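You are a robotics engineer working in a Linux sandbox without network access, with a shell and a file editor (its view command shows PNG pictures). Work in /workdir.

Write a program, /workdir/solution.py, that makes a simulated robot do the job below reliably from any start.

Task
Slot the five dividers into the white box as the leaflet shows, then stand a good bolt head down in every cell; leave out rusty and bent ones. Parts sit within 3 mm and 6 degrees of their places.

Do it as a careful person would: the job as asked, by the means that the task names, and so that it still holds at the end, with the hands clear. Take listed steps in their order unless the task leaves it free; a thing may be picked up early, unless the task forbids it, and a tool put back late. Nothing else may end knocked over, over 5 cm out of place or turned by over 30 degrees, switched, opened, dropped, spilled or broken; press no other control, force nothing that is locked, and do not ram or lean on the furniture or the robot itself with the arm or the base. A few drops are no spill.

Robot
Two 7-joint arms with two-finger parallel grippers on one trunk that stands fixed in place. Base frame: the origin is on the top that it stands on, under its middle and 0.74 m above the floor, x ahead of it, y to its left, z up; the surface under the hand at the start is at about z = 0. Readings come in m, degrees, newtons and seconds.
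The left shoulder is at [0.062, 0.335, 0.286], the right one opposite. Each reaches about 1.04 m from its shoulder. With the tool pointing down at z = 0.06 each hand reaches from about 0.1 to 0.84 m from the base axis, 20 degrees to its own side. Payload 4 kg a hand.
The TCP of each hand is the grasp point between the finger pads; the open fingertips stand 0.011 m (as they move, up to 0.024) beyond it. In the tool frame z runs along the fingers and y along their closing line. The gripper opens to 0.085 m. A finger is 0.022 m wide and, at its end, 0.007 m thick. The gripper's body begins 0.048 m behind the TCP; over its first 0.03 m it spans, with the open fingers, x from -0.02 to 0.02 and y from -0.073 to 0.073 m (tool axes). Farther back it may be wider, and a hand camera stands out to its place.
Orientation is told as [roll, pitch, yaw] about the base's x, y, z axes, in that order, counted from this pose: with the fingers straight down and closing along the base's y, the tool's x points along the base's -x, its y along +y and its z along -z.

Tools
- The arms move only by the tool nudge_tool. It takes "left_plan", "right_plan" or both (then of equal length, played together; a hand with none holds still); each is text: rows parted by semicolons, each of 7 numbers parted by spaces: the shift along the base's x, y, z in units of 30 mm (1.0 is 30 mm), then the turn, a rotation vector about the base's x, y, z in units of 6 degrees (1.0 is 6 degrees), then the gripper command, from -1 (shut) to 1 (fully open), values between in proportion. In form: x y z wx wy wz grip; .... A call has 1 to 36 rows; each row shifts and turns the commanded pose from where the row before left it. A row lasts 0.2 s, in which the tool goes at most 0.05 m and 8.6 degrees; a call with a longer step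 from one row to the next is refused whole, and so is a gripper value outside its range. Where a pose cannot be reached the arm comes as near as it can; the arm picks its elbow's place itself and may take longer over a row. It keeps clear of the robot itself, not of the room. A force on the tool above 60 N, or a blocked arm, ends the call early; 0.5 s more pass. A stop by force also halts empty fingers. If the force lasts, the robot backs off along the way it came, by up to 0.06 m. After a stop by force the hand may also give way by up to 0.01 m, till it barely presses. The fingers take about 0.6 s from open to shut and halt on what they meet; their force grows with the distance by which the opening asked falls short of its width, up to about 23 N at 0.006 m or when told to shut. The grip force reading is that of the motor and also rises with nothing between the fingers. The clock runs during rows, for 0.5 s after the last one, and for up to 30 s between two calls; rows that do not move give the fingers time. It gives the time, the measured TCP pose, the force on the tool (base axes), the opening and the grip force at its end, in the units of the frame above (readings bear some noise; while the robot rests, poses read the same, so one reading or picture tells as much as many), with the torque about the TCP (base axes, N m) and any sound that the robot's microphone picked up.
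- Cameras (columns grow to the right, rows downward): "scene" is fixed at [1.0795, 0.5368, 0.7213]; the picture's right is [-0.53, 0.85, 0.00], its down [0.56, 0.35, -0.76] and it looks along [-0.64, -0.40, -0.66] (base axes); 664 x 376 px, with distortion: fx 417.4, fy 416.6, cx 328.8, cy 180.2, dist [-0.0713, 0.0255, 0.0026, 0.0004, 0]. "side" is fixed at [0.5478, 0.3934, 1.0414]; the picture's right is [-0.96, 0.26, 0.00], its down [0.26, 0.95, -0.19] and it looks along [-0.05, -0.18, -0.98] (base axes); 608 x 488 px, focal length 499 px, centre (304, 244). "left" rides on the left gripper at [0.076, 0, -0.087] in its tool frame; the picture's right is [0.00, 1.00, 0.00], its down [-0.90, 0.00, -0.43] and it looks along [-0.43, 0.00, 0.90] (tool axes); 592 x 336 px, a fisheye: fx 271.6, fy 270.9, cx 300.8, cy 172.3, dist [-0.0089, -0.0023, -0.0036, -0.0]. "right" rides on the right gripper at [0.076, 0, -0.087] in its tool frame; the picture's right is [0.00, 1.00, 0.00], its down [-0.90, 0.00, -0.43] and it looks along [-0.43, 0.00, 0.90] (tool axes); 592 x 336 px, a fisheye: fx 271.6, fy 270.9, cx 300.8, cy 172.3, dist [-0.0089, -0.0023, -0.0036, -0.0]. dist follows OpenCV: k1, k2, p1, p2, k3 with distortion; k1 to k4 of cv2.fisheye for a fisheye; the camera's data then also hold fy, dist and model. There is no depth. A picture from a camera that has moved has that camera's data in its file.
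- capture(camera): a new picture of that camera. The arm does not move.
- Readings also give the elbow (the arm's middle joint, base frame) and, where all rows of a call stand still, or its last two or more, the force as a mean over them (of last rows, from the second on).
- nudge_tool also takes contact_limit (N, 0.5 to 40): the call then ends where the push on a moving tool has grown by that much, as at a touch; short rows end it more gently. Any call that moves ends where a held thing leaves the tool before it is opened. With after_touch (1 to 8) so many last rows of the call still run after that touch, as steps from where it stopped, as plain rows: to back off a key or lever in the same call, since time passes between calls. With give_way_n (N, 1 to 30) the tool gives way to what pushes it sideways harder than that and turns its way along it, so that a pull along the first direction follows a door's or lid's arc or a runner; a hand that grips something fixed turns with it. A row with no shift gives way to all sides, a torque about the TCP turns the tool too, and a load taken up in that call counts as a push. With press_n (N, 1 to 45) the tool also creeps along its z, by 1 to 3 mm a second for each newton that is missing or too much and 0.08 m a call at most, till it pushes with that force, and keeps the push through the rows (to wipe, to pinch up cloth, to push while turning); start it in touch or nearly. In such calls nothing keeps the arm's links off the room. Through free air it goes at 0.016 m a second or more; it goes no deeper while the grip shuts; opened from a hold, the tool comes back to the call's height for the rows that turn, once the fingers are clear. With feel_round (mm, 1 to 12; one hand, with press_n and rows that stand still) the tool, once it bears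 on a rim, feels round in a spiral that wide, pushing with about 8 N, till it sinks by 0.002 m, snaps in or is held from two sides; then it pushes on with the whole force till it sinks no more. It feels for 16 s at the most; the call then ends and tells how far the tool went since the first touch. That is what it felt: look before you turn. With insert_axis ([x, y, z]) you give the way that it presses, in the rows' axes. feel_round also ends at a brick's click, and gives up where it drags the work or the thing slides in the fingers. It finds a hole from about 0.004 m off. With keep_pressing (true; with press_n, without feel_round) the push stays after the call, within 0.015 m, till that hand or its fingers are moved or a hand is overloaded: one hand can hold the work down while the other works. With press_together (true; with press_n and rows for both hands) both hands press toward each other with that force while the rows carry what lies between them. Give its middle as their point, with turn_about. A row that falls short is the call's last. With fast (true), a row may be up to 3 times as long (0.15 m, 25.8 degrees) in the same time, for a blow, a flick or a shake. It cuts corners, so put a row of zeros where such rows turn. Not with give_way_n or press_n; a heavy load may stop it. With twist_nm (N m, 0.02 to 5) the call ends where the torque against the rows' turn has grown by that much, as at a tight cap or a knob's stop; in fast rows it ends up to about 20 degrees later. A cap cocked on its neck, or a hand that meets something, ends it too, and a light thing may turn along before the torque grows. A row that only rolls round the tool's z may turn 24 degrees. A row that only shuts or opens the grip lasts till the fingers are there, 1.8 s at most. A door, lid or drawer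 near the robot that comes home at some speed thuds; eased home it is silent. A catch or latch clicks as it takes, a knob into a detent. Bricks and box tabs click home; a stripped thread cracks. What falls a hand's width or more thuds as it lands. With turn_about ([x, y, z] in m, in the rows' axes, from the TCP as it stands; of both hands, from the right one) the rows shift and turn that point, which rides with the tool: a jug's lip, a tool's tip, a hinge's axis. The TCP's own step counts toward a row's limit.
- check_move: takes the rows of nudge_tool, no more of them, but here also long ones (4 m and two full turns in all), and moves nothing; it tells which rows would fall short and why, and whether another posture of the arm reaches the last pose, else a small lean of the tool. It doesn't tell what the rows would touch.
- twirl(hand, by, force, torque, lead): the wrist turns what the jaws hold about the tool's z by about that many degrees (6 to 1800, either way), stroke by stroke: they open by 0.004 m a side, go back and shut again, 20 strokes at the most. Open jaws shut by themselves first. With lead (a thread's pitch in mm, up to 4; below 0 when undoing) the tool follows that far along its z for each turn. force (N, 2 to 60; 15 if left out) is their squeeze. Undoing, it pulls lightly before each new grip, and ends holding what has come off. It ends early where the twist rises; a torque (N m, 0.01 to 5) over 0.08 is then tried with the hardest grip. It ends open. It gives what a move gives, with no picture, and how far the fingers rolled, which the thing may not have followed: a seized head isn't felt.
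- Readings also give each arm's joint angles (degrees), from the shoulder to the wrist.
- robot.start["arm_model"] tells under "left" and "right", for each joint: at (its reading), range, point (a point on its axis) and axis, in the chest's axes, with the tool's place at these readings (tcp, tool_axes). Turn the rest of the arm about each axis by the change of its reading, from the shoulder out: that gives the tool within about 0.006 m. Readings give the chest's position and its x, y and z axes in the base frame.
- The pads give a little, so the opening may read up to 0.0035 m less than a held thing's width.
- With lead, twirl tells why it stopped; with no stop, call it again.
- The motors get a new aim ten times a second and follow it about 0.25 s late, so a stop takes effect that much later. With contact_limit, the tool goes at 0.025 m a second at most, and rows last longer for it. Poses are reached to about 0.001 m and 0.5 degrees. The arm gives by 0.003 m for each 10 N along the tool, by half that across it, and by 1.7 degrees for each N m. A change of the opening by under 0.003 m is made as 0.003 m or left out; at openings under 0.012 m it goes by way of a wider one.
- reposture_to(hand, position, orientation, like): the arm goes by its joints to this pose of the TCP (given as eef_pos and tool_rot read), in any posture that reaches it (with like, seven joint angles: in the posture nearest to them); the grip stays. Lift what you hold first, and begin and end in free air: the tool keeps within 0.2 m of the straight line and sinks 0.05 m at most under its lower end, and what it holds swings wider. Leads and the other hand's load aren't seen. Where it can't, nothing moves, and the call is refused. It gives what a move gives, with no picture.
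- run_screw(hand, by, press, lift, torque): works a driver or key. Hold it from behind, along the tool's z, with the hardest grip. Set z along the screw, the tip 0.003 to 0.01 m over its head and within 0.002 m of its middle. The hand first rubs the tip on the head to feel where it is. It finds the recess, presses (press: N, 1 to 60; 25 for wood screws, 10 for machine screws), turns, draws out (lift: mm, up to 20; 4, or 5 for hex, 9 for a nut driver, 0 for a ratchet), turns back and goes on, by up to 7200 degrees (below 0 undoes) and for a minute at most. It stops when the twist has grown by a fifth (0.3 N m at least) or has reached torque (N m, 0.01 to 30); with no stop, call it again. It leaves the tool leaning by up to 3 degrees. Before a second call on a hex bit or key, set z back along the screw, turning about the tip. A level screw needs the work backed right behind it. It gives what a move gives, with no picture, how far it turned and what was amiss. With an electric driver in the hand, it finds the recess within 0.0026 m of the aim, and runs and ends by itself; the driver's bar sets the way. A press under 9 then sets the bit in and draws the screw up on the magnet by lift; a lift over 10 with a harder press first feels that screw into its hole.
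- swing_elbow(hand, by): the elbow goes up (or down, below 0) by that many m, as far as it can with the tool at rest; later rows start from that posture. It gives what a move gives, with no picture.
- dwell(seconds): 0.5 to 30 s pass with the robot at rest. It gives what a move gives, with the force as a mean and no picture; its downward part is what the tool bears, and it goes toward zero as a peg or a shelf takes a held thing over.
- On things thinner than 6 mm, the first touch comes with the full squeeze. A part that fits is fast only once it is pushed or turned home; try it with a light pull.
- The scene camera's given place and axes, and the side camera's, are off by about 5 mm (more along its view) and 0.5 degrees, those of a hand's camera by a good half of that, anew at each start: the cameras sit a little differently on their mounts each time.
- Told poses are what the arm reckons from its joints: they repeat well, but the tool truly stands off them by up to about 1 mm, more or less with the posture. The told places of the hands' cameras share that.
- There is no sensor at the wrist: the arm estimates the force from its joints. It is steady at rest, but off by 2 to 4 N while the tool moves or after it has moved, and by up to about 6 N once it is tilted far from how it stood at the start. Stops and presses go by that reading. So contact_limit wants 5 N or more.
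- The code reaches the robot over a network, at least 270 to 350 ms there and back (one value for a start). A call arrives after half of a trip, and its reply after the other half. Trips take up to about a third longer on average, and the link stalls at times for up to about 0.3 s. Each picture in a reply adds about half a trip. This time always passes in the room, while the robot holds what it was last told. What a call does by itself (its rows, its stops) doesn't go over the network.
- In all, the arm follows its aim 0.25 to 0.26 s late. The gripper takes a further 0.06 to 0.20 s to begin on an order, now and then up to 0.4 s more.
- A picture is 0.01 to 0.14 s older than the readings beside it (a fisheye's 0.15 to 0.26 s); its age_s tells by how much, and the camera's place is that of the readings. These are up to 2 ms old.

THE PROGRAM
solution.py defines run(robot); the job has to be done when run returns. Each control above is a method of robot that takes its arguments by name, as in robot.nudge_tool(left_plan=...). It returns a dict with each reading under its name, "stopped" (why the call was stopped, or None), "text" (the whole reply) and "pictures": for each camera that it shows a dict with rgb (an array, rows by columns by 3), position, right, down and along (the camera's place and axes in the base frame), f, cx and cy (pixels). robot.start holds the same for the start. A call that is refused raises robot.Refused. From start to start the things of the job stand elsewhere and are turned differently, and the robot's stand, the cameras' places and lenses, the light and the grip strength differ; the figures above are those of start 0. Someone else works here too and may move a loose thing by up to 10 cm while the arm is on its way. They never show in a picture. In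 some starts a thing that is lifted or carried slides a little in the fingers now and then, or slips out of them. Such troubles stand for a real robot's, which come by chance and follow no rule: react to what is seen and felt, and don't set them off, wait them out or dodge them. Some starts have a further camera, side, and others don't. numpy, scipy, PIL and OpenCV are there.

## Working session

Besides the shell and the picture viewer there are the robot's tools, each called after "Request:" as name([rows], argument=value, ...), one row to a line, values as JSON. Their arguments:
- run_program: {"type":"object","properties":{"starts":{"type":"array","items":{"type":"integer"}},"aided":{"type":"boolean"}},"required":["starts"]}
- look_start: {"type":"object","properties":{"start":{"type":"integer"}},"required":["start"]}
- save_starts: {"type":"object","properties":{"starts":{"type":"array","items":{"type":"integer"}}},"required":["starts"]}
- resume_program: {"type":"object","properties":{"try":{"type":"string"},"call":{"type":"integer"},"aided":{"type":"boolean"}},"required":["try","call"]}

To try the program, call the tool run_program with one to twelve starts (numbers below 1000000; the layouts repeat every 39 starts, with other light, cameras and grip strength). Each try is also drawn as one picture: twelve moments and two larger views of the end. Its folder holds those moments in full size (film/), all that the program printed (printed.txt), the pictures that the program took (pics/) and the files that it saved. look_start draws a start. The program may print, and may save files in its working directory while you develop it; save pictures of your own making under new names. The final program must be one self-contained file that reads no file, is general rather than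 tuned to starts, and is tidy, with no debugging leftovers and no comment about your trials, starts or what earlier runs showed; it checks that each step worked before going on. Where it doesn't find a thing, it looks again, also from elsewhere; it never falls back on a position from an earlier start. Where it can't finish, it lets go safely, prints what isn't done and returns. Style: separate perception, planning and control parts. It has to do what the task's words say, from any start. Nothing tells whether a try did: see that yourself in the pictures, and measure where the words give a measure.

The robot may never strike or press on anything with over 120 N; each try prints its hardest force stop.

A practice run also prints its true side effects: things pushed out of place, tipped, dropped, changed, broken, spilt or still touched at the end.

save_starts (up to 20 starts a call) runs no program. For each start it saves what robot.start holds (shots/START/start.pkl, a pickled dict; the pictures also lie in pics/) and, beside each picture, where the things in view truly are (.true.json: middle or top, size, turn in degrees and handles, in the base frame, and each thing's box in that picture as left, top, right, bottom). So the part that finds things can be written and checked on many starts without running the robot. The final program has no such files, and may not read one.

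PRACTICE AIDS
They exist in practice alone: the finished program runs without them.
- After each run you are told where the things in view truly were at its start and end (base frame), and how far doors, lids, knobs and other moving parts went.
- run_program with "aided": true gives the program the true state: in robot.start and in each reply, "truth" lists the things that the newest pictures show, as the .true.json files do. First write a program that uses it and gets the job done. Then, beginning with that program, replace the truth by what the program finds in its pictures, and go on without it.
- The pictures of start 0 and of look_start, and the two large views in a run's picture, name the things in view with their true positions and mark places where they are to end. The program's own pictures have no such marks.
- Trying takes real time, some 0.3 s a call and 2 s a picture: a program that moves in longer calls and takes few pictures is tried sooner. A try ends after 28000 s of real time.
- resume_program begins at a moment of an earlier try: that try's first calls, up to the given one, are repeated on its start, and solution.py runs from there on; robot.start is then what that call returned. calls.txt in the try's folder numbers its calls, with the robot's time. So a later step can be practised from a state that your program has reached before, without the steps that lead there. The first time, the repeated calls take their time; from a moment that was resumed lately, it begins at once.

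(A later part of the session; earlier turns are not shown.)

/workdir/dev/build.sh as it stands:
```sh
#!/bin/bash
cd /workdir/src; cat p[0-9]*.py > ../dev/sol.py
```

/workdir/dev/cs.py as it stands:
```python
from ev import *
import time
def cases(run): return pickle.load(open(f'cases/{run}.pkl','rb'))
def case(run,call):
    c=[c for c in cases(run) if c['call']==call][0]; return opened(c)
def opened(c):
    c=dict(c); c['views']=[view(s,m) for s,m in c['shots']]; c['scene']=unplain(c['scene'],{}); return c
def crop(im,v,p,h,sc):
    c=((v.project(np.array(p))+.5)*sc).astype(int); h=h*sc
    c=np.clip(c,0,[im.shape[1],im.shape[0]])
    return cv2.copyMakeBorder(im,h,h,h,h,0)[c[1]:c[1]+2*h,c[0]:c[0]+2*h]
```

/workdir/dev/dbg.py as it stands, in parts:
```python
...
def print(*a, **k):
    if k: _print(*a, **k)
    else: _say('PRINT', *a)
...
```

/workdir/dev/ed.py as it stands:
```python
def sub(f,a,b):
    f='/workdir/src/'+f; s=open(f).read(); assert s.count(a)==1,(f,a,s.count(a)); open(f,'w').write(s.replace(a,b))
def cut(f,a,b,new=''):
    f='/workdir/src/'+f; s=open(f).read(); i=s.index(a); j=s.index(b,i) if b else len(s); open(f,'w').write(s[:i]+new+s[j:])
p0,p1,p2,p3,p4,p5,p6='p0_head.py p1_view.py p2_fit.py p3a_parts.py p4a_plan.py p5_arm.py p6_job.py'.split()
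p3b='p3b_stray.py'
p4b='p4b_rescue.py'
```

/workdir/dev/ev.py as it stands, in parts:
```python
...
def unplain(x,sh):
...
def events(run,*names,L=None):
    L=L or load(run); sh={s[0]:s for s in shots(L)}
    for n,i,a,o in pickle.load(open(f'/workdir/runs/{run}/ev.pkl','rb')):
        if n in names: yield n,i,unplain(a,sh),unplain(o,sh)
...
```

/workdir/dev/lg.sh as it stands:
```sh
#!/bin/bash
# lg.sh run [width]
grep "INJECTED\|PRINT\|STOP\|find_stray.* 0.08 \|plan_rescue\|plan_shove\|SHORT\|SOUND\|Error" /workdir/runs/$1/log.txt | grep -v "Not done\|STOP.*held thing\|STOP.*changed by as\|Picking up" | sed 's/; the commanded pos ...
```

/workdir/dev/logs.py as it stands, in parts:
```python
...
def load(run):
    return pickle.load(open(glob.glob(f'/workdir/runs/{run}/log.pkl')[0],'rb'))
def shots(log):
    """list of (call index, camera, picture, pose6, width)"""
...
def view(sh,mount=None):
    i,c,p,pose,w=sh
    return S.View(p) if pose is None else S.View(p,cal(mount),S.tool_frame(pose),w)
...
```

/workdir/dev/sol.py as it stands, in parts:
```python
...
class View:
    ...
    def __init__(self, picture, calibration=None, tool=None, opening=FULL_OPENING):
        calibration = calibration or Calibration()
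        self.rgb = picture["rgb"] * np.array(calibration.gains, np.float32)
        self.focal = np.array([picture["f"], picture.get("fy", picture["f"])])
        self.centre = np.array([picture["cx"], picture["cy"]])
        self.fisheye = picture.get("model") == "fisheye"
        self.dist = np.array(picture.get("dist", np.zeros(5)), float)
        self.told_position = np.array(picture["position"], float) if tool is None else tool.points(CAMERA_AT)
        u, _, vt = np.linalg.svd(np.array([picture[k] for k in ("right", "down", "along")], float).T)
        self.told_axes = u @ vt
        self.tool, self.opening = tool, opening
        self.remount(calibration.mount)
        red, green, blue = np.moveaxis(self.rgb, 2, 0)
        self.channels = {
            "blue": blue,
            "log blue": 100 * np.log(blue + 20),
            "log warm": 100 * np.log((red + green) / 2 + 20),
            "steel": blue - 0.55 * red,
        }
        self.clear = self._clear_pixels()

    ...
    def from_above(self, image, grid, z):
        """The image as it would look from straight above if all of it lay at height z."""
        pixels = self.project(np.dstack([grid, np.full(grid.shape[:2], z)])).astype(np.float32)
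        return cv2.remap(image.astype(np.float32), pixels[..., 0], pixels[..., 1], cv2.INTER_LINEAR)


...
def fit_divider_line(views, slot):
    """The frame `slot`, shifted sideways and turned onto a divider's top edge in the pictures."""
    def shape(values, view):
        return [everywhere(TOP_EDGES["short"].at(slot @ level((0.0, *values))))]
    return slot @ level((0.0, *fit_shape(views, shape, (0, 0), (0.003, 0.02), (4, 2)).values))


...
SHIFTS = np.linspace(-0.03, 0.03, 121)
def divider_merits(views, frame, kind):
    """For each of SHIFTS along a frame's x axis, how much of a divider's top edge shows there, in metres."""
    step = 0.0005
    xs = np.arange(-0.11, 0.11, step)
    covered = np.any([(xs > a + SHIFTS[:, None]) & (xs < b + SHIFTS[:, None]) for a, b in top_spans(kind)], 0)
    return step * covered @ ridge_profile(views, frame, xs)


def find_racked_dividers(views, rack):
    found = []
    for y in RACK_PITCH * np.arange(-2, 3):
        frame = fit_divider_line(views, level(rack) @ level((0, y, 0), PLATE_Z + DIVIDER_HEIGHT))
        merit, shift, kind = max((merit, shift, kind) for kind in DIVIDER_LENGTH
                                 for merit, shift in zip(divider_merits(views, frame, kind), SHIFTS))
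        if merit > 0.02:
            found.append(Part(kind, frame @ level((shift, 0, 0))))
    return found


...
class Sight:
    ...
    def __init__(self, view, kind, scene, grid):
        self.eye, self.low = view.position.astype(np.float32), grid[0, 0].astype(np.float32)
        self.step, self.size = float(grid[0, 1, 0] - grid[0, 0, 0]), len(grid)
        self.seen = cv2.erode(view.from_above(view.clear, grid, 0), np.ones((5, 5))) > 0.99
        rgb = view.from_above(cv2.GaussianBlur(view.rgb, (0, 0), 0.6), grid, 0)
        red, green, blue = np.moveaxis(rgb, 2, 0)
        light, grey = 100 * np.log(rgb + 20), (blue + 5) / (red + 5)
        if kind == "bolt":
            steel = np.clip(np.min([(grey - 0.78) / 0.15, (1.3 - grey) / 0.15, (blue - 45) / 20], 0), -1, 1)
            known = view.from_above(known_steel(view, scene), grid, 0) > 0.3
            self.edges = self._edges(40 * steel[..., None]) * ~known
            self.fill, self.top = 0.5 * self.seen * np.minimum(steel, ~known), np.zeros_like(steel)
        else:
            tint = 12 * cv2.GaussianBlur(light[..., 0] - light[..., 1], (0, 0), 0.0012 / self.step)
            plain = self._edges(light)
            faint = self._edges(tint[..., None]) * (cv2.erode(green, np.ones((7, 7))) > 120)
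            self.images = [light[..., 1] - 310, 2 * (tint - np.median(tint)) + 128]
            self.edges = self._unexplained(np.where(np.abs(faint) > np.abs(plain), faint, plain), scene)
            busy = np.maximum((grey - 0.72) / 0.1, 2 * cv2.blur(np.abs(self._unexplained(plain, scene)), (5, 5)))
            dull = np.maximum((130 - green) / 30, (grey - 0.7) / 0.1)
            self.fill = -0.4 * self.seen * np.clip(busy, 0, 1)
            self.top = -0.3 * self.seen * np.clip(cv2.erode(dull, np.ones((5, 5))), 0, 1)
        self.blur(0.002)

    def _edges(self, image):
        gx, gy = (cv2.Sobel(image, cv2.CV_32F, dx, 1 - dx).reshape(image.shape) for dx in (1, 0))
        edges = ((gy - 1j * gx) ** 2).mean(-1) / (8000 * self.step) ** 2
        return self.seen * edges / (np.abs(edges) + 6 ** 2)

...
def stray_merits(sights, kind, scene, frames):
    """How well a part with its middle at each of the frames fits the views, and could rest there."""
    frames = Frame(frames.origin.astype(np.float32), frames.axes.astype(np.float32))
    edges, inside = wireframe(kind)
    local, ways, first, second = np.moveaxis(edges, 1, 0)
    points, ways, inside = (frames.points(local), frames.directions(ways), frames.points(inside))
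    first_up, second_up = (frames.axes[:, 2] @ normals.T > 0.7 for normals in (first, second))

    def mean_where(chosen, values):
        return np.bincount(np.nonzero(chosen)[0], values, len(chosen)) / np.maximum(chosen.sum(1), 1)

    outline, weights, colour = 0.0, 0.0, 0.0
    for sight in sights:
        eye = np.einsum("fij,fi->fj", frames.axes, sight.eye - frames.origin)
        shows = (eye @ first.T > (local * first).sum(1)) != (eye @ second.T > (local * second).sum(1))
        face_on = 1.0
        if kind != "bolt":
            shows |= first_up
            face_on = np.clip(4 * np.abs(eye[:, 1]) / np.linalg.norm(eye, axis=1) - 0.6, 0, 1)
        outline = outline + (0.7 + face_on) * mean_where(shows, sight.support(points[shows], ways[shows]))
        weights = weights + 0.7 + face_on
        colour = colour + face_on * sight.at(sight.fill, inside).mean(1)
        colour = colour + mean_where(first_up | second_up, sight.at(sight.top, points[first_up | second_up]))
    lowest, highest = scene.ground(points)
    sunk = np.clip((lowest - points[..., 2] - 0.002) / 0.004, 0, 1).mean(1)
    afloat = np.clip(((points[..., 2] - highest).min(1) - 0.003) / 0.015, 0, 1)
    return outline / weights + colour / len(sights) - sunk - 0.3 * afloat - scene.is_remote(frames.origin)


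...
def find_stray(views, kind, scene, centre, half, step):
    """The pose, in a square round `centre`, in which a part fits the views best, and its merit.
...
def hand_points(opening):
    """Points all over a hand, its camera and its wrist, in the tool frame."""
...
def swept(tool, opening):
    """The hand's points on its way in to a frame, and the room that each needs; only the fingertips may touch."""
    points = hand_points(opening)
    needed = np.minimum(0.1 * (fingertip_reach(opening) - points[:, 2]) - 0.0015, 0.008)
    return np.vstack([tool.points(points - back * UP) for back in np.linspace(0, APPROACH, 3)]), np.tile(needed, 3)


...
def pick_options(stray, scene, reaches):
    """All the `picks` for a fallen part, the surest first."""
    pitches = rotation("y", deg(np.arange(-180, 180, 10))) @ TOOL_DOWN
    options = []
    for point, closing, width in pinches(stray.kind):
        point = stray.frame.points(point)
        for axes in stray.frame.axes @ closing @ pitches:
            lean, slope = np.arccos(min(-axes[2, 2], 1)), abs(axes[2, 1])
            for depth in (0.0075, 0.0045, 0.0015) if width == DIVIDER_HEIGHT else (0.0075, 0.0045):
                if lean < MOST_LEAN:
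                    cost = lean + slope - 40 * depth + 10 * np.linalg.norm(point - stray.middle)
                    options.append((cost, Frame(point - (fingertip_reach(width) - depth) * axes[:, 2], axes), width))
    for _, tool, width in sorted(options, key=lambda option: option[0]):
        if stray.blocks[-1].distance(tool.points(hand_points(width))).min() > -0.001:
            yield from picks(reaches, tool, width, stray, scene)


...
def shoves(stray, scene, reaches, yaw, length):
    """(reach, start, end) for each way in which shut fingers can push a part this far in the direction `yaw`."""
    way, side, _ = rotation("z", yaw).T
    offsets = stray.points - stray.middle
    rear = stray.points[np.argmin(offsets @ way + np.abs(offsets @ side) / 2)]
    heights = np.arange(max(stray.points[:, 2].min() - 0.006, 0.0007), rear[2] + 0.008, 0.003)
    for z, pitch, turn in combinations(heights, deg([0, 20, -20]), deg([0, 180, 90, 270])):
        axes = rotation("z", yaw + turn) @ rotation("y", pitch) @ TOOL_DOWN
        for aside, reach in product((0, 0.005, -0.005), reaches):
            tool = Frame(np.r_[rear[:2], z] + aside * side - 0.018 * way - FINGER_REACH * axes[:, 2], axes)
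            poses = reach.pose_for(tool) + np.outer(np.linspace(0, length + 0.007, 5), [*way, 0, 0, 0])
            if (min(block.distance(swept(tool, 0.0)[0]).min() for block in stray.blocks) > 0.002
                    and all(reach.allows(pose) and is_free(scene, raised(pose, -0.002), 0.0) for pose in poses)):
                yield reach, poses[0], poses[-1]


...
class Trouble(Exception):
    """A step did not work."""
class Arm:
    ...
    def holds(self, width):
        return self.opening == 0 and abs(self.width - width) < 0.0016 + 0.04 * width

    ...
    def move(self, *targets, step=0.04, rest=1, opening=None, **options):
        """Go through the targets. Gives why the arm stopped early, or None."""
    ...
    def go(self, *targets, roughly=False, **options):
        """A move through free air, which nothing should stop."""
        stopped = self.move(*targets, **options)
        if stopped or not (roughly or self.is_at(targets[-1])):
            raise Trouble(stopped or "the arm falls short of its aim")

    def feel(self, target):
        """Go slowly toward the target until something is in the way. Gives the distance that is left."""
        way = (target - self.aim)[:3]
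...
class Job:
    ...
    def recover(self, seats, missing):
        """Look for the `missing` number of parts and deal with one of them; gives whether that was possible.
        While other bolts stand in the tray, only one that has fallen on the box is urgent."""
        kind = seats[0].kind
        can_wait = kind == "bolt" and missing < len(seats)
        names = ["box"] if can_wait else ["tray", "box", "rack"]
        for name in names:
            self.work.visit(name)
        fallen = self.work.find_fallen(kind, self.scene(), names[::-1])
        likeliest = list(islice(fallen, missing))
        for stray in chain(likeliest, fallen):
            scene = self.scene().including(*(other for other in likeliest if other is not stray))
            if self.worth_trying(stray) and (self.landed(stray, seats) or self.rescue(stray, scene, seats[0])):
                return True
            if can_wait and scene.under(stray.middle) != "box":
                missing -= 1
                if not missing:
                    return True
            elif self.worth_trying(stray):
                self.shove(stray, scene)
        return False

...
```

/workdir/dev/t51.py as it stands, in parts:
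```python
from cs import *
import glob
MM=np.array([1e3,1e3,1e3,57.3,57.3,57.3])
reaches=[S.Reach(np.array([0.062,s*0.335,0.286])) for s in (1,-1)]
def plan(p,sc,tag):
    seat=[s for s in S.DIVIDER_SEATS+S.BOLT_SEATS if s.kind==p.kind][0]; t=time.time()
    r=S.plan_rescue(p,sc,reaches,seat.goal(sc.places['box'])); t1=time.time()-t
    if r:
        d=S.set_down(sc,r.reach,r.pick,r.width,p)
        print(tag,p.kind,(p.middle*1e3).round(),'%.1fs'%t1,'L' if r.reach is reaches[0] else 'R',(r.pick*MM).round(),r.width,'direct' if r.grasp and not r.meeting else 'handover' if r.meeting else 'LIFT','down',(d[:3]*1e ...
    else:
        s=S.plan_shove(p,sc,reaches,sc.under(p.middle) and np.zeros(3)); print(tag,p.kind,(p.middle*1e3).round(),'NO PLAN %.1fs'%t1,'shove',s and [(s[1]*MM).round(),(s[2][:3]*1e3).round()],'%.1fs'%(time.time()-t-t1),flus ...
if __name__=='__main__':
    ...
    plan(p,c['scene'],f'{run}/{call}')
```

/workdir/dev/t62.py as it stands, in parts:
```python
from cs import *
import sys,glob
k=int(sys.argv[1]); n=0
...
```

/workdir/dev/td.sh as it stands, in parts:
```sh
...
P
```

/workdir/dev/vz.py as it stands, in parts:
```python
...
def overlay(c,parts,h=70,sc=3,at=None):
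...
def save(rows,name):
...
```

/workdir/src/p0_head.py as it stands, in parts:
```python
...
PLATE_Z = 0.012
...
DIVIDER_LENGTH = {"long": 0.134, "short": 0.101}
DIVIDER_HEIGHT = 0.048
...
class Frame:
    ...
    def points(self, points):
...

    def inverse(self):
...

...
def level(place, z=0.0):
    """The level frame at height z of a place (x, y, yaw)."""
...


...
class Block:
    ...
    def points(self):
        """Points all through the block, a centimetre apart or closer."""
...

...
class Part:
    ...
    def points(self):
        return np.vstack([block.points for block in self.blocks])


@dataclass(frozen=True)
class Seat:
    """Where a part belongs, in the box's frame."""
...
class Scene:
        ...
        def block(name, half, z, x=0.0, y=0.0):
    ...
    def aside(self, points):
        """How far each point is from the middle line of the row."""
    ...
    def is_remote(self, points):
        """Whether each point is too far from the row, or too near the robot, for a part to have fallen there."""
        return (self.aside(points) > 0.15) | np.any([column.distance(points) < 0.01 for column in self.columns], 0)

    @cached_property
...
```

View /workdir/view/a.png

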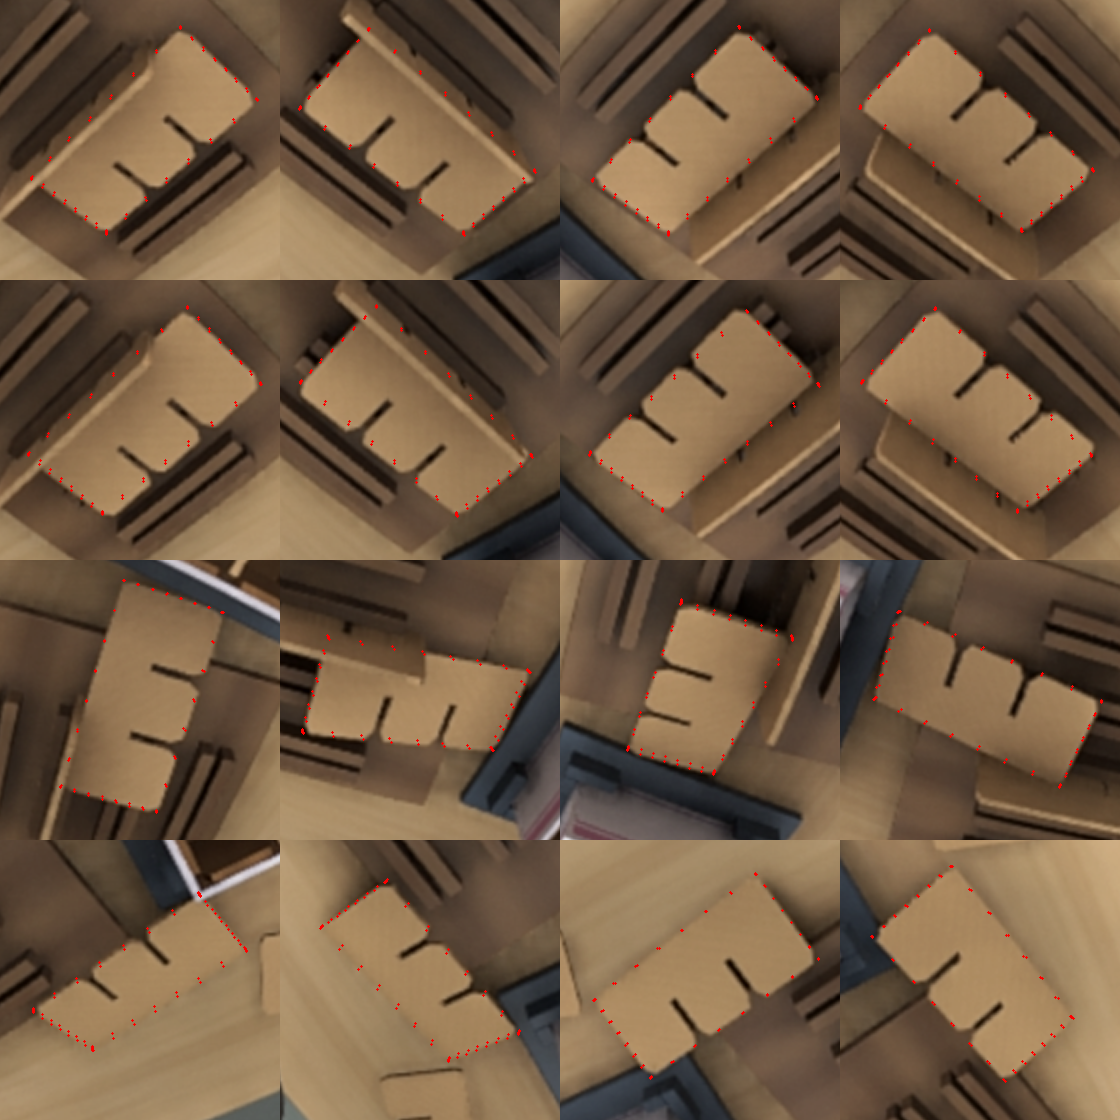

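```bash
cd /workdir/dev; grep -h find_racked_dividers ../runs/018_start42/log.txt | head -8 | tr '\n' ' '; cat > t65.py <<'E'
from vz import *
import sys
rows=[]
for n,i,a,o in events('018_start42','find_racked_dividers'):
    if i>420: break
    views,rack=a; out=[]
    for y in S.RACK_PITCH*np.arange(-2,3):
        slot=S.level(rack)@S.level((0,y,0),0.06)
        frame=S.fit_divider_line(views,slot)
        m=max((m,s,k) for k in S.DIVIDER_LENGTH for m,s in zip(S.divider_merits(views,frame,k),S.SHIFTS))
        out.append('%s %.0f dy %.1f'%(m[2],m[0]*1e3,(slot.inverse()@frame).origin[1]*1e3))
    print(i,out)
    if len(rows)<3 and i>60: rows.append(overlay(dict(views=views),[(p,(255,0,0)) for p in o],h=100,sc=2,at=np.r_[rack[:2],0.04]))
from PIL import Image; Image.fromarray(np.hstack([np.vstack(np.hsplit(r,2)) for r in rows])).save('/workdir/view/a.png')
E
python t65.py
```

```text
[17]   find_racked_dividers ['long', 'long', 'short', 'short', 'short'] [82]   find_racked_dividers [] [171]   find_racked_dividers ['short'] [227]   find_racked_dividers ['short'] [283]   find_racked_dividers ['short'] [358]   find_racked_dividers [] [423]   find_racked_dividers [] [487]   find_racked_dividers [] 17 ['long 51 dy 0.3', 'long 63 dy -0.0', 'short 61 dy 0.0', 'short 60 dy -0.1', 'short 46 dy -0.2']
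82 ['short -10 dy -1.3', 'short 8 dy 0.7', 'short -9 dy 1.2', 'short -5 dy 0.1', 'long -23 dy 0.0']
171 ['short -9 dy -1.5', 'short -3 dy -0.6', 'short 53 dy -3.3', 'short -15 dy 0.6', 'short -24 dy -1.6']
227 ['short -10 dy -1.7', 'short 5 dy 1.7', 'short 56 dy -3.1', 'short -12 dy 0.4', 'short -23 dy 0.0']
283 ['short -9 dy -1.7', 'short 7 dy 0.9', 'short 51 dy 0.1', 'short -6 dy 0.3', 'short -23 dy 0.0']
358 ['short -9 dy -2.1', 'short 4 dy 0.4', 'short -13 dy 2.6', 'short -1 dy -0.1', 'short -12 dy 1.6']
```

View /workdir/view/a.png

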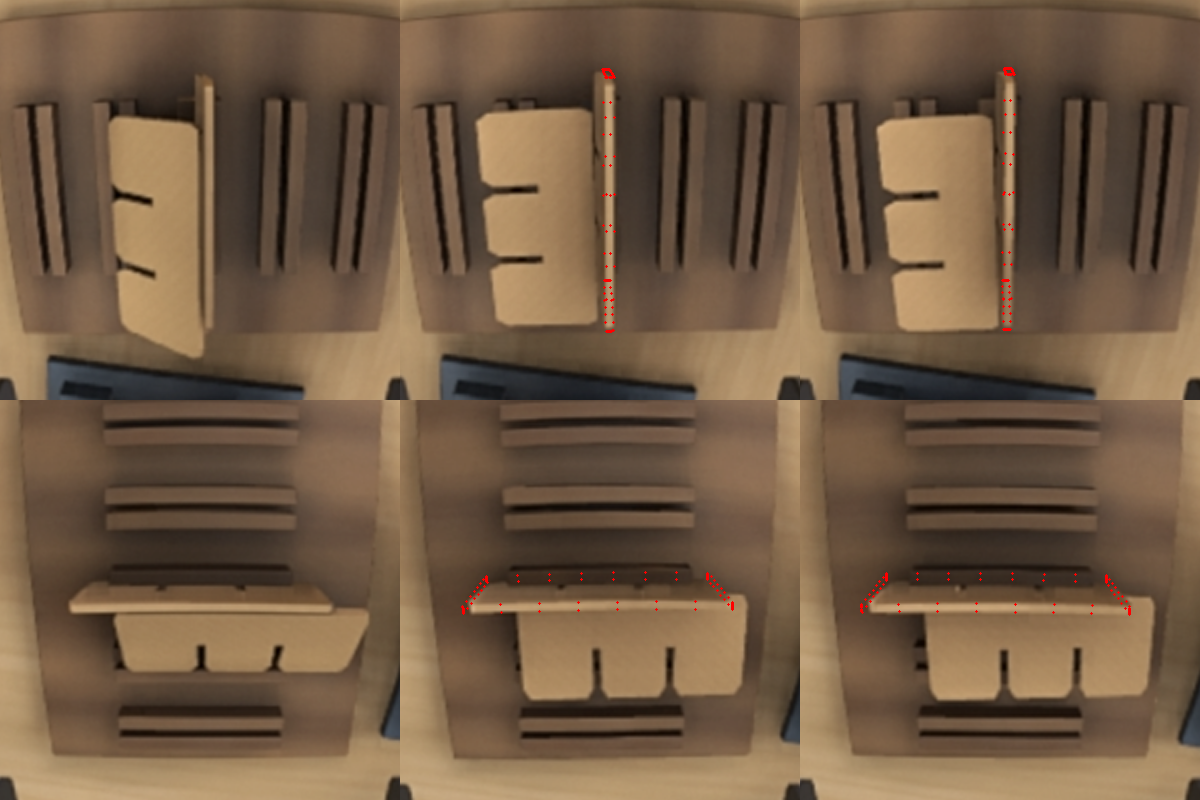

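```bash
cd /workdir; for s in 43 47 49 50; do echo == $s; dev/lg.sh 018_start$s 150 | grep -v "SHORT\|All five" | sed 's/stopped in row [0-9]* //'; done; cat runs/01[1-8]_*/log.txt | grep "  pinch " | awk '{print $4}' | sort -n | uniq -c | awk '{printf "%s:%s ",$2,$1}'
```

```text
== 43
[201] The bolt at (+16, +0) mm sits badly; setting it again.
[237] Trouble: (left hand): the held thing left the tool
[265] find_stray bolt 0.08 merit 0.96 [410. 122. 26.] tilt 108 
[265] plan_rescue left [ 407.88 122.29 43.06 -0.94 -1.9 -359.55] 0.012 grasp [[378, 184, 178, 7, -54, -99.0], [376, 134, 195, 54, -10, 7.0]]
[281] Trouble: the fingers met something on their way to the part
[309] find_stray bolt 0.08 merit 0.99 [410. 122. 26.] tilt 107 
[309] plan_rescue left [ 407.78 121.93 43.15 -0.12 2.54 -179.86] 0.012 grasp [[379, 184, 178, -7, 54, -279.0], [376, 134, 195, 54, -10, 7.0]]
== 47
[106] Trouble: (left hand): the held thing left the tool
[133] find_stray bolt 0.08 merit 0.89 [355. 205. 30.] tilt 81 
[133] plan_rescue None
[242] The bolt at (-50, +33) mm sits badly; setting it again.
[381] find_stray bolt 0.08 merit 0.95 [355. 205. 29.] tilt 83 
[381] plan_rescue None
[381] plan_shove [[403, 229, 50, 0, 0, -153.0], [372, 213, 50, 0, 0, -153.0]]
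[384] Trouble: no hand got to a fallen part, so it was pushed along
[437] find_stray bolt 0.08 merit 1.06 [334. 192. 30.] tilt 93 
[437] plan_rescue left [ 367.64 205.44 47.32 0.74 2.52 -159.18] 0.026 grasp [[376, 206, 155, 0, -45, -90.0], [376, 138, 200, -0, 45, -90.0]]
[462] The bolt at (-50, -33) mm sits badly; setting it again.
== 49
[108] Trouble: (left hand): the held thing left the tool
[390] find_stray bolt 0.08 merit 1.09 [715. 171. 30.] tilt 90 
[390] plan_rescue left [ 704.39 156.96 48.92 -5.13 -10.16 -299.21] 0.012 LIFT ONLY None
[397] Trouble: the fallen part cannot be turned upright from where it lay
[451] find_stray bolt 0.08 merit 1.12 [580. 114. 30.] tilt 91 
[451] plan_rescue left [ 572.94 101.48 46.2 0.15 -0.78 -302.09] 0.012 LIFT ONLY None
[459] Trouble: (left hand): the held thing left the tool
[512] find_stray bolt 0.08 merit 0.9 [591. 166. 30.] tilt 89 
[512] plan_rescue left [ 589.05 164.3 49.66 -4.74 -0.65 -271.56] 0.012 grasp [[629, 192, 182, -0, -45, -90.0], [629, 146, 200, -33, -33, -220.0]]
[566] The bolt at (+16, +0) mm sits badly; setting it again.
== 50
[54] Trouble: (left hand): the held thing left the tool
[117] find_stray short 0.08 merit 0.66 [605. -64. 38.] tilt 55 
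[126] find_stray short 0.08 merit 0.09 [506. 73. 28.] tilt 164 
[135] find_stray short 0.08 merit 0.14 [632. 12. 47.] tilt 142 
[143] find_stray short 0.08 merit 0.14 [618. 35. 46.] tilt 135 
[143] plan_rescue None
[143] plan_shove [[658, -107, 44, 0, 0, -221.0], [631, -85, 44, 0, 0, -221.0]]
[147] Trouble: no hand got to a fallen part, so it was pushed along
[200] find_stray short 0.08 merit 0.56 [583. -44. 39.] tilt 52 
[209] find_stray short 0.08 merit 0.15 [587. -86. 34.] tilt 165 
[217] find_stray short 0.08 merit 0.37 [ 31. 235. 30.] tilt 16 
[217] plan_rescue left [ 563.16 -17.16 48.49 37.64 1.08 -220.37] 0.048 grasp [[537, -95, 179, 45, 0, -180.0], [602, -128, 193, -45, 0, -180.0]]
[310] find_stray short 0.08 merit 0.27 [578. -90. 44.] tilt 43 
[310] plan_rescue left [ 591.27 -71.77 68.35 43.19 4.33 -217.05] 0.003 grasp None
[319] Trouble: the fingers did not close on the part
[487] Trouble: (right hand): the held thing left the tool
[515] Trouble: (right hand): the held thing left the tool
[531] Trouble: (right hand): the held thing left the tool
[562] find_stray bolt 0.08 merit 1.04 [296. 96. 58.] tilt 1 
[562] plan_rescue left [ 296.41 96.55 100.98 -0.37 0.61 -332.38] 0.012 grasp None
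[607] Trouble: (right hand): the held thing left the tool
[664] find_stray bolt 0.08 merit 1.1 [300. 160. 30.] tilt 91 
[664] plan_rescue right [309.74 150.1 46.38 1.52 -0.76 -43.23] 0.012 grasp [[227, 200, 172, 0, 45, -165.0], [277, 213, 200, 27, -38, -204.0]]
0.0027:40 0.0028:60 0.0029:137 0.003:10 0.0031:3 0.0032:9 0.0112:15 0.0113:2 0.0115:308 0.0116:198 0.0117:65 0.0119:1 0.012:7 0.0121:2 0.0133:1 0.026:2 0.0479:3 0.048:3 0.0481:1 0.0482:1 0.0484:1 0.0508:1 
```

```bash
cd /workdir/dev; cp -r ../src src_old9; python - <<'E'
from ed import *
# a: overexposed pixels
sub(p1,'''        self.focal = np.array(''','''        self.overexposed = picture["rgb"].max(2) > 240
        self.focal = np.array(''')
sub(p3b,'''            faint = self._edges(tint[..., None]) * (cv2.erode(green, np.ones((7, 7))) > 120)
''','''            well_lit = (green > 120) & (view.from_above(view.overexposed, grid, 0) == 0)
            faint = self._edges(tint[..., None]) * cv2.erode(well_lit.astype(np.uint8), np.ones((7, 7)))
''')
# b
sub(p3b,'''    afloat = np.clip(((points[..., 2] - highest).min(1) - 0.003) / 0.015, 0, 1)
''','''    gaps = (points[..., 2] - highest).min(1)
    if kind != "bolt":
        gaps = np.where(highest.any(1), gaps, frames.origin[:, 2])
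    afloat = np.clip((gaps - 0.003) / 0.015, 0, 1)
''')
sub(p0,'''        return (self.aside(points) > 0.15) | np.any([column.distance(points) < 0.01 for column in self.columns], 0)
''','''        far = np.all([base.distance(points * [1, 1, 0]) > 0.09 for base in self.bases.values()], 0)
        return far | np.any([column.distance(points) < 0.01 for column in self.columns], 0)
''')
# c
sub(p4b,'''            if (min(block.distance(swept(tool, 0.0)[0]).min() for block in stray.blocks) > 0.002
                    and all(''','''            passing = tool.points(hand_points(0.0)) + np.arange(0.008, 0.022, 0.002)[:, None, None] * way
            if (stray.distance(swept(tool, 0.0)[0]).min() > 0.002 and stray.distance(passing).min() < -0.0005
                    and all(''')
sub(p0,'''        return np.vstack([block.points for block in self.blocks])
''','''        return np.vstack([block.points for block in self.blocks])

    def distance(self, points):
        return np.min([block.distance(points) for block in self.blocks], 0)
''')
# d
sub(p5,"abs(self.width - width) < 0.0016 + 0.04 * width","-0.0016 - 0.04 * width < self.width - width < 0.0018")
# e
sub(p6,'''        While other bolts stand in the tray, only one that has fallen on the box is urgent."""
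        kind = seats[0].kind
        can_wait = kind == "bolt" and missing < len(seats)
        names = ["box"] if can_wait else ["tray", "box", "rack"]
''','''        While others of the kind stand in their holder, only one that has fallen on the box is urgent."""
        kind = seats[0].kind
        can_wait = missing < len(seats)
        names = ["box"] if can_wait and kind == "bolt" else ["tray", "box", "rack"]
''')
# f
sub(p3,'''        frame = fit_divider_line(views, level(rack) @ level((0, y, 0), PLATE_Z + DIVIDER_HEIGHT))
        merit, shift, kind = max((merit, shift, kind) for kind in DIVIDER_LENGTH
                                 for merit, shift in zip(divider_merits(views, frame, kind), SHIFTS))
''','''        frames = [fit_divider_line(views, level(rack) @ level((0, y + lean, 0), PLATE_Z + DIVIDER_HEIGHT))
                  for lean in (0, -0.003, 0.003)]
        options = [(merit, shift, kind, frame) for frame, kind in product(frames, DIVIDER_LENGTH)
                   for merit, shift in zip(divider_merits(views, frame, kind), SHIFTS)]
        merit, shift, kind, frame = max(options, key=lambda option: option[0])
''')
# g
sub(p4b,"np.arccos(min(-axes[2, 2], 1))","np.arccos(np.clip(-axes[2, 2], -1, 1))")
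# h
sub(p5,'''            raise Trouble(stopped or "the arm falls short of its aim")
''','''            raise Trouble(stopped or "the arm falls short of its aim")
        if held and not self.holds_something:
            raise Trouble("the part has left the fingers")
''')
sub(p5,'''        stopped = self.move(*targets, **options)
        if stopped or not (roughly''','''        held = self.holds_something
        stopped = self.move(*targets, **options)
        if stopped or not (roughly''')
E
./build.sh; cat > t66.py <<'E'
from cs import *
import glob,os
ch=0;n=0
for d in sorted(glob.glob('/workdir/runs/01[1-8]_*')):
    run=os.path.basename(d)
    if not os.path.exists(d+'/ev.pkl') or run.startswith(('013','017')): continue
    prev=None
    try: E=list(pickle.load(open(d+'/ev.pkl','rb')))
    except Exception as e: continue
    E=[e for e in E if e[0]=='find_racked_dividers' and e[1]>40][:6]
    if not E: continue
    L=load(run); sh={s[0]:s for s in shots(L)}
    for _,i,a,o in E:
        a=unplain(a,sh); o=unplain(o,sh); new=S.find_racked_dividers(*a); n+=1
        if [p.kind for p in new]!=[p.kind for p in o]:
            print(run,i,[p.kind for p in o],[(p.kind,(p.middle*1e3).round()[:2].tolist()) for p in new])
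print(n)
E
python t66.py
```

```text
011_start25 61 ['short'] [('short', [586.0, -173.0]), ('short', [554.0, -180.0])]
012_start24 66 ['short'] [('short', [530.0, -233.0]), ('short', [498.0, -227.0])]
012_start24 136 ['short'] [('short', [530.0, -232.0]), ('short', [498.0, -227.0])]
018_start42 82 [] [('short', [727.0, 170.0])]
018_start50 61 ['short'] [('short', [590.0, -80.0]), ('short', [569.0, -105.0])]
018_start50 154 ['short'] [('short', [590.0, -80.0]), ('short', [569.0, -105.0])]
018_start50 264 [] [('short', [591.0, -80.0])]
57
```

```bash
cd /workdir/dev; time bash td.sh 011 012 013 014 015 016;  bash td.sh 018 >/dev/null 2>&1; cat o1.txt o2.txt | awk '$6>0.17' | sort -k1,1 -k2,2n | awk '{print $1,$2,$4,$6,$8,$11,$12,$13}' | awk '!s[$1 $3 int($6/15) int($7/15)]++' | cut -c5-
```

```text
n 106 time 2.9 hits 56 merit [0.18  0.3   0.445 0.77 ] err [1.5  2.35 3.7 ] tilt err [ 1.  4. 13.]
 weak hits:
   011_start29 200 short 0.2 2.9 0.18 2.3 88 90 0.25 527.0 170.0 64.0
   011_start26 49 long 0.2 3.6 0.20 1.8 9 9 0.14 666.0 156.0 42.0
   011_start23 123 short 0.2 2.9 0.22 1.1 1 0 0.17 699.0 179.0 48.0
   011_start22 98 short 0.2 2.9 0.27 1.9 2 0 0.18 532.0 -105.0 48.0
   011_start25 188 short 0.2 2.8 0.28 1.2 52 52 0.21 535.0 -185.0 39.0
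   011_start25 97 short 0.2 2.9 0.30 0.8 53 52 0.21 533.0 -186.0 39.0
 top misses:
   015_start3 102 short 0.2 2.6 0.21 240.1 133 0 0.43 480.0 178.0 35.0
   016_start5 238 short 0.2 3.1 0.19 30.6 101 90 0.17 722.0 289.0 6.0
   012_start27 70 long 0.2 3.5 0.18 230.0 90 24 0.23 607.0 362.0 2.0
   011_start27 195 short 0.2 3.0 0.17 431.9 50 0 0.38 230.0 264.0 18.0
   016_start5 110 short 0.2 2.8 0.17 41.7 113 90 0.12 684.0 289.0 43.0
   016_start5 128 short 0.2 2.9 0.17 16.1 134 90 0.17 687.0 295.0 17.0
 missed though near:
start42 119 0.2 0.54 53 705.0 189.0 38.0
start42 127 0.08 0.64 53 705.0 188.0 38.0
start42 127 0.2 0.23 44 728.0 153.0 42.0
start42 136 0.08 0.21 153 728.0 159.0 39.0
start42 208 0.2 0.19 132 480.0 176.0 38.0
start42 208 0.2 0.37 91 707.0 195.0 27.0
start42 216 0.08 0.38 91 708.0 195.0 26.0
start42 395 0.2 0.58 109 640.0 271.0 8.0
start42 403 0.08 0.53 110 640.0 271.0 8.0
start42 412 0.08 0.18 54 445.0 153.0 68.0
start42 468 0.08 0.52 90 685.0 292.0 2.0
start42 477 0.08 0.48 90 538.0 321.0 2.0
start42 533 0.08 0.52 90 657.0 286.0 2.0
start42 1259 0.08 0.47 90 556.0 312.0 2.0
start50 108 0.2 0.50 51 605.0 -63.0 39.0
start50 117 0.08 0.66 55 605.0 -64.0 38.0
start50 191 0.2 0.53 53 582.0 -45.0 39.0
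start50 191 0.2 0.39 52 583.0 -44.0 39.0
start50 200 0.08 0.56 52 583.0 -45.0 39.0
start50 217 0.08 0.18 105 89.0 265.0 53.0
start50 310 0.08 0.27 148 598.0 -69.0 38.0
real	2m35.605s
user	5m1.287s
sys	0m3.453s
```

```bash
cd /workdir/dev; awk '$4<0.1 && $7<6 {print $6}' base_div.txt | sort -n | head -8 | tr '\n' ' '; echo; cat > t67.py <<'E'
from t51 import *
np.set_printoptions(precision=0,suppress=True)
for run,call in [('018_start42',216),('018_start42',272),('018_start42',330),('018_start42',403),('018_start42',622),('018_start42',857),('018_start50',117),('018_start47',381),('018_start49',390),('018_start49',451),('016_start5',476)]:
    c=opened([c for c in cases(run) if c['call']==call and c['half']<0.1][0])
    p,m=S.find_stray(c['views'],c['kind'],c['scene'],c['centre'],c['half'],0.0007)
    plan(p,c['scene'],f'{run[4:]}/{call} {m:.2f}')
E
python t67.py | sed 's/array//g; s/  */ /g'
```

```text
0.40 0.45 0.45 0.47 0.47 0.49 0.52 0.54 
start42/216 0.38 short [708. 195. 26.] NO PLAN 0.4s shove [([ 774., 212., 53., 0., 20., -259.]), ([740., 205., 53.])] 1.0s
start42/272 0.40 short [704. 192. 26.] NO PLAN 0.4s shove [([ 772., 200., 46., 0., 20., -261.]), ([738., 195., 46.])] 0.7s
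start42/330 0.49 short [665. 189. 20.] 0.5s R [ 658. 188. 34. 0. 28. -172.] 0.048 handover down [658. 188. 34.]
start42/403 0.53 short [640. 271. 8.] NO PLAN 0.2s shove [([ 572., 263., 25., 0., 0., -260.]), ([638., 275., 25.])] 2.3s
start42/622 0.47 short [538. 321. 2.] NO PLAN 0.2s shove [([ 470., 335., 25., 0., 0., -290.]), ([503., 323., 25.])] 0.1s
start42/857 0.45 short [537. 321. 2.] NO PLAN 0.2s shove [([ 609., 335., 25., 0., 0., -244.]), ([577., 320., 25.])] 1.8s
start50/117 0.66 short [605. -64. 38.] NO PLAN 0.3s shove [([ 658., -107., 44., 0., 0., -220.]), ([631., -85., 44.])] 0.3s
start47/381 0.95 bolt [355. 205. 29.] NO PLAN 4.8s shove [([ 403., 229., 50., 0., 0., -153.]), ([372., 213., 50.])] 1.4s
start49/390 1.09 bolt [715. 171. 30.] 3.3s L [ 704. 157. 49. -5. -10. -299.] 0.012 LIFT down [562. 105. 59.]
start49/451 1.12 bolt [580. 114. 30.] 6.3s L [ 573. 101. 46. 0. -1. -302.] 0.012 LIFT down [ 345. -154. 50.]
start5/476 0.46 short [692. 290. 2.] NO PLAN 0.2s shove [([ 760., 293., 25., 0., 0., -181.]), ([725., 294., 25.])] 0.1s
```

```bash
cd /workdir; ls; ls dev | head -100; wc -l src/*; grep -n "LEAST_MERITS" src/*
```

```text
dev
pics
runs
shots
solution.py
src
start0
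view
D.pkl
E8.pkl
E9_0.pkl
E9_1.pkl
E9_10.pkl
E9_11.pkl
E9_12.pkl
E9_13.pkl
E9_2.pkl
E9_5.pkl
E9_6.pkl
E9_7.pkl
E9_8.pkl
E9_9.pkl
F.pkl
H.pkl
RK.pkl
SB.pkl
T.pkl
T8.pkl
base_div.txt
build.sh
cam.py
cases
cases.txt
corr0.npy
cs.py
dbg.py
det.py
det1.py
e1.py
e2.py
e3.py
e4.py
ed.py
ev.py
inj.py
lg.sh
logs.py
m.py
mk7.py
mk8.py
mk9.py
mkset.py
montage.py
nobolt.py
o1.txt
o2.txt
o3.txt
res.py
sm.sh
sol.py
sol_old1.py
src_old1
src_old2
src_old3
src_old4
src_old5
src_old6
src_old7
src_old8
src_old9
t1.py
t10.py
t11.py
t12.py
t13.py
t14.py
t15.py
t16.py
t17.py
t18.py
t19.py
t2.py
t20.py
t21.py
t22.py
t23.py
t24.py
t25.py
t26.py
t27.py
t28.py
t29.py
t3.py
t30.py
t31.py
t32.py
t33.py
t34.py
t35.py
t36.py
t37.py
t38.py
t4.py
t40.py
t41.py
t42.py
t43.py
t44.py
   268 src/p0_head.py
   230 src/p1_view.py
   149 src/p2_fit.py
   232 src/p3a_parts.py
   218 src/p3b_stray.py
   164 src/p4a_plan.py
   188 src/p4b_rescue.py
   153 src/p5_arm.py
   477 src/p6_job.py
  2079 total
src/p6_job.py:8:LEAST_MERITS = {"long": (0.13, 0.2), "short": (0.13, 0.2), "bolt": (0.3, 0.5)}
src/p6_job.py:168:            if merit < LEAST_MERITS[kind][0]:
src/p6_job.py:171:            if merit > LEAST_MERITS[kind][1]:
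src/p6_job.py:173:            scene = scene.including(stray if merit > LEAST_MERITS[kind][1] else hint)
```

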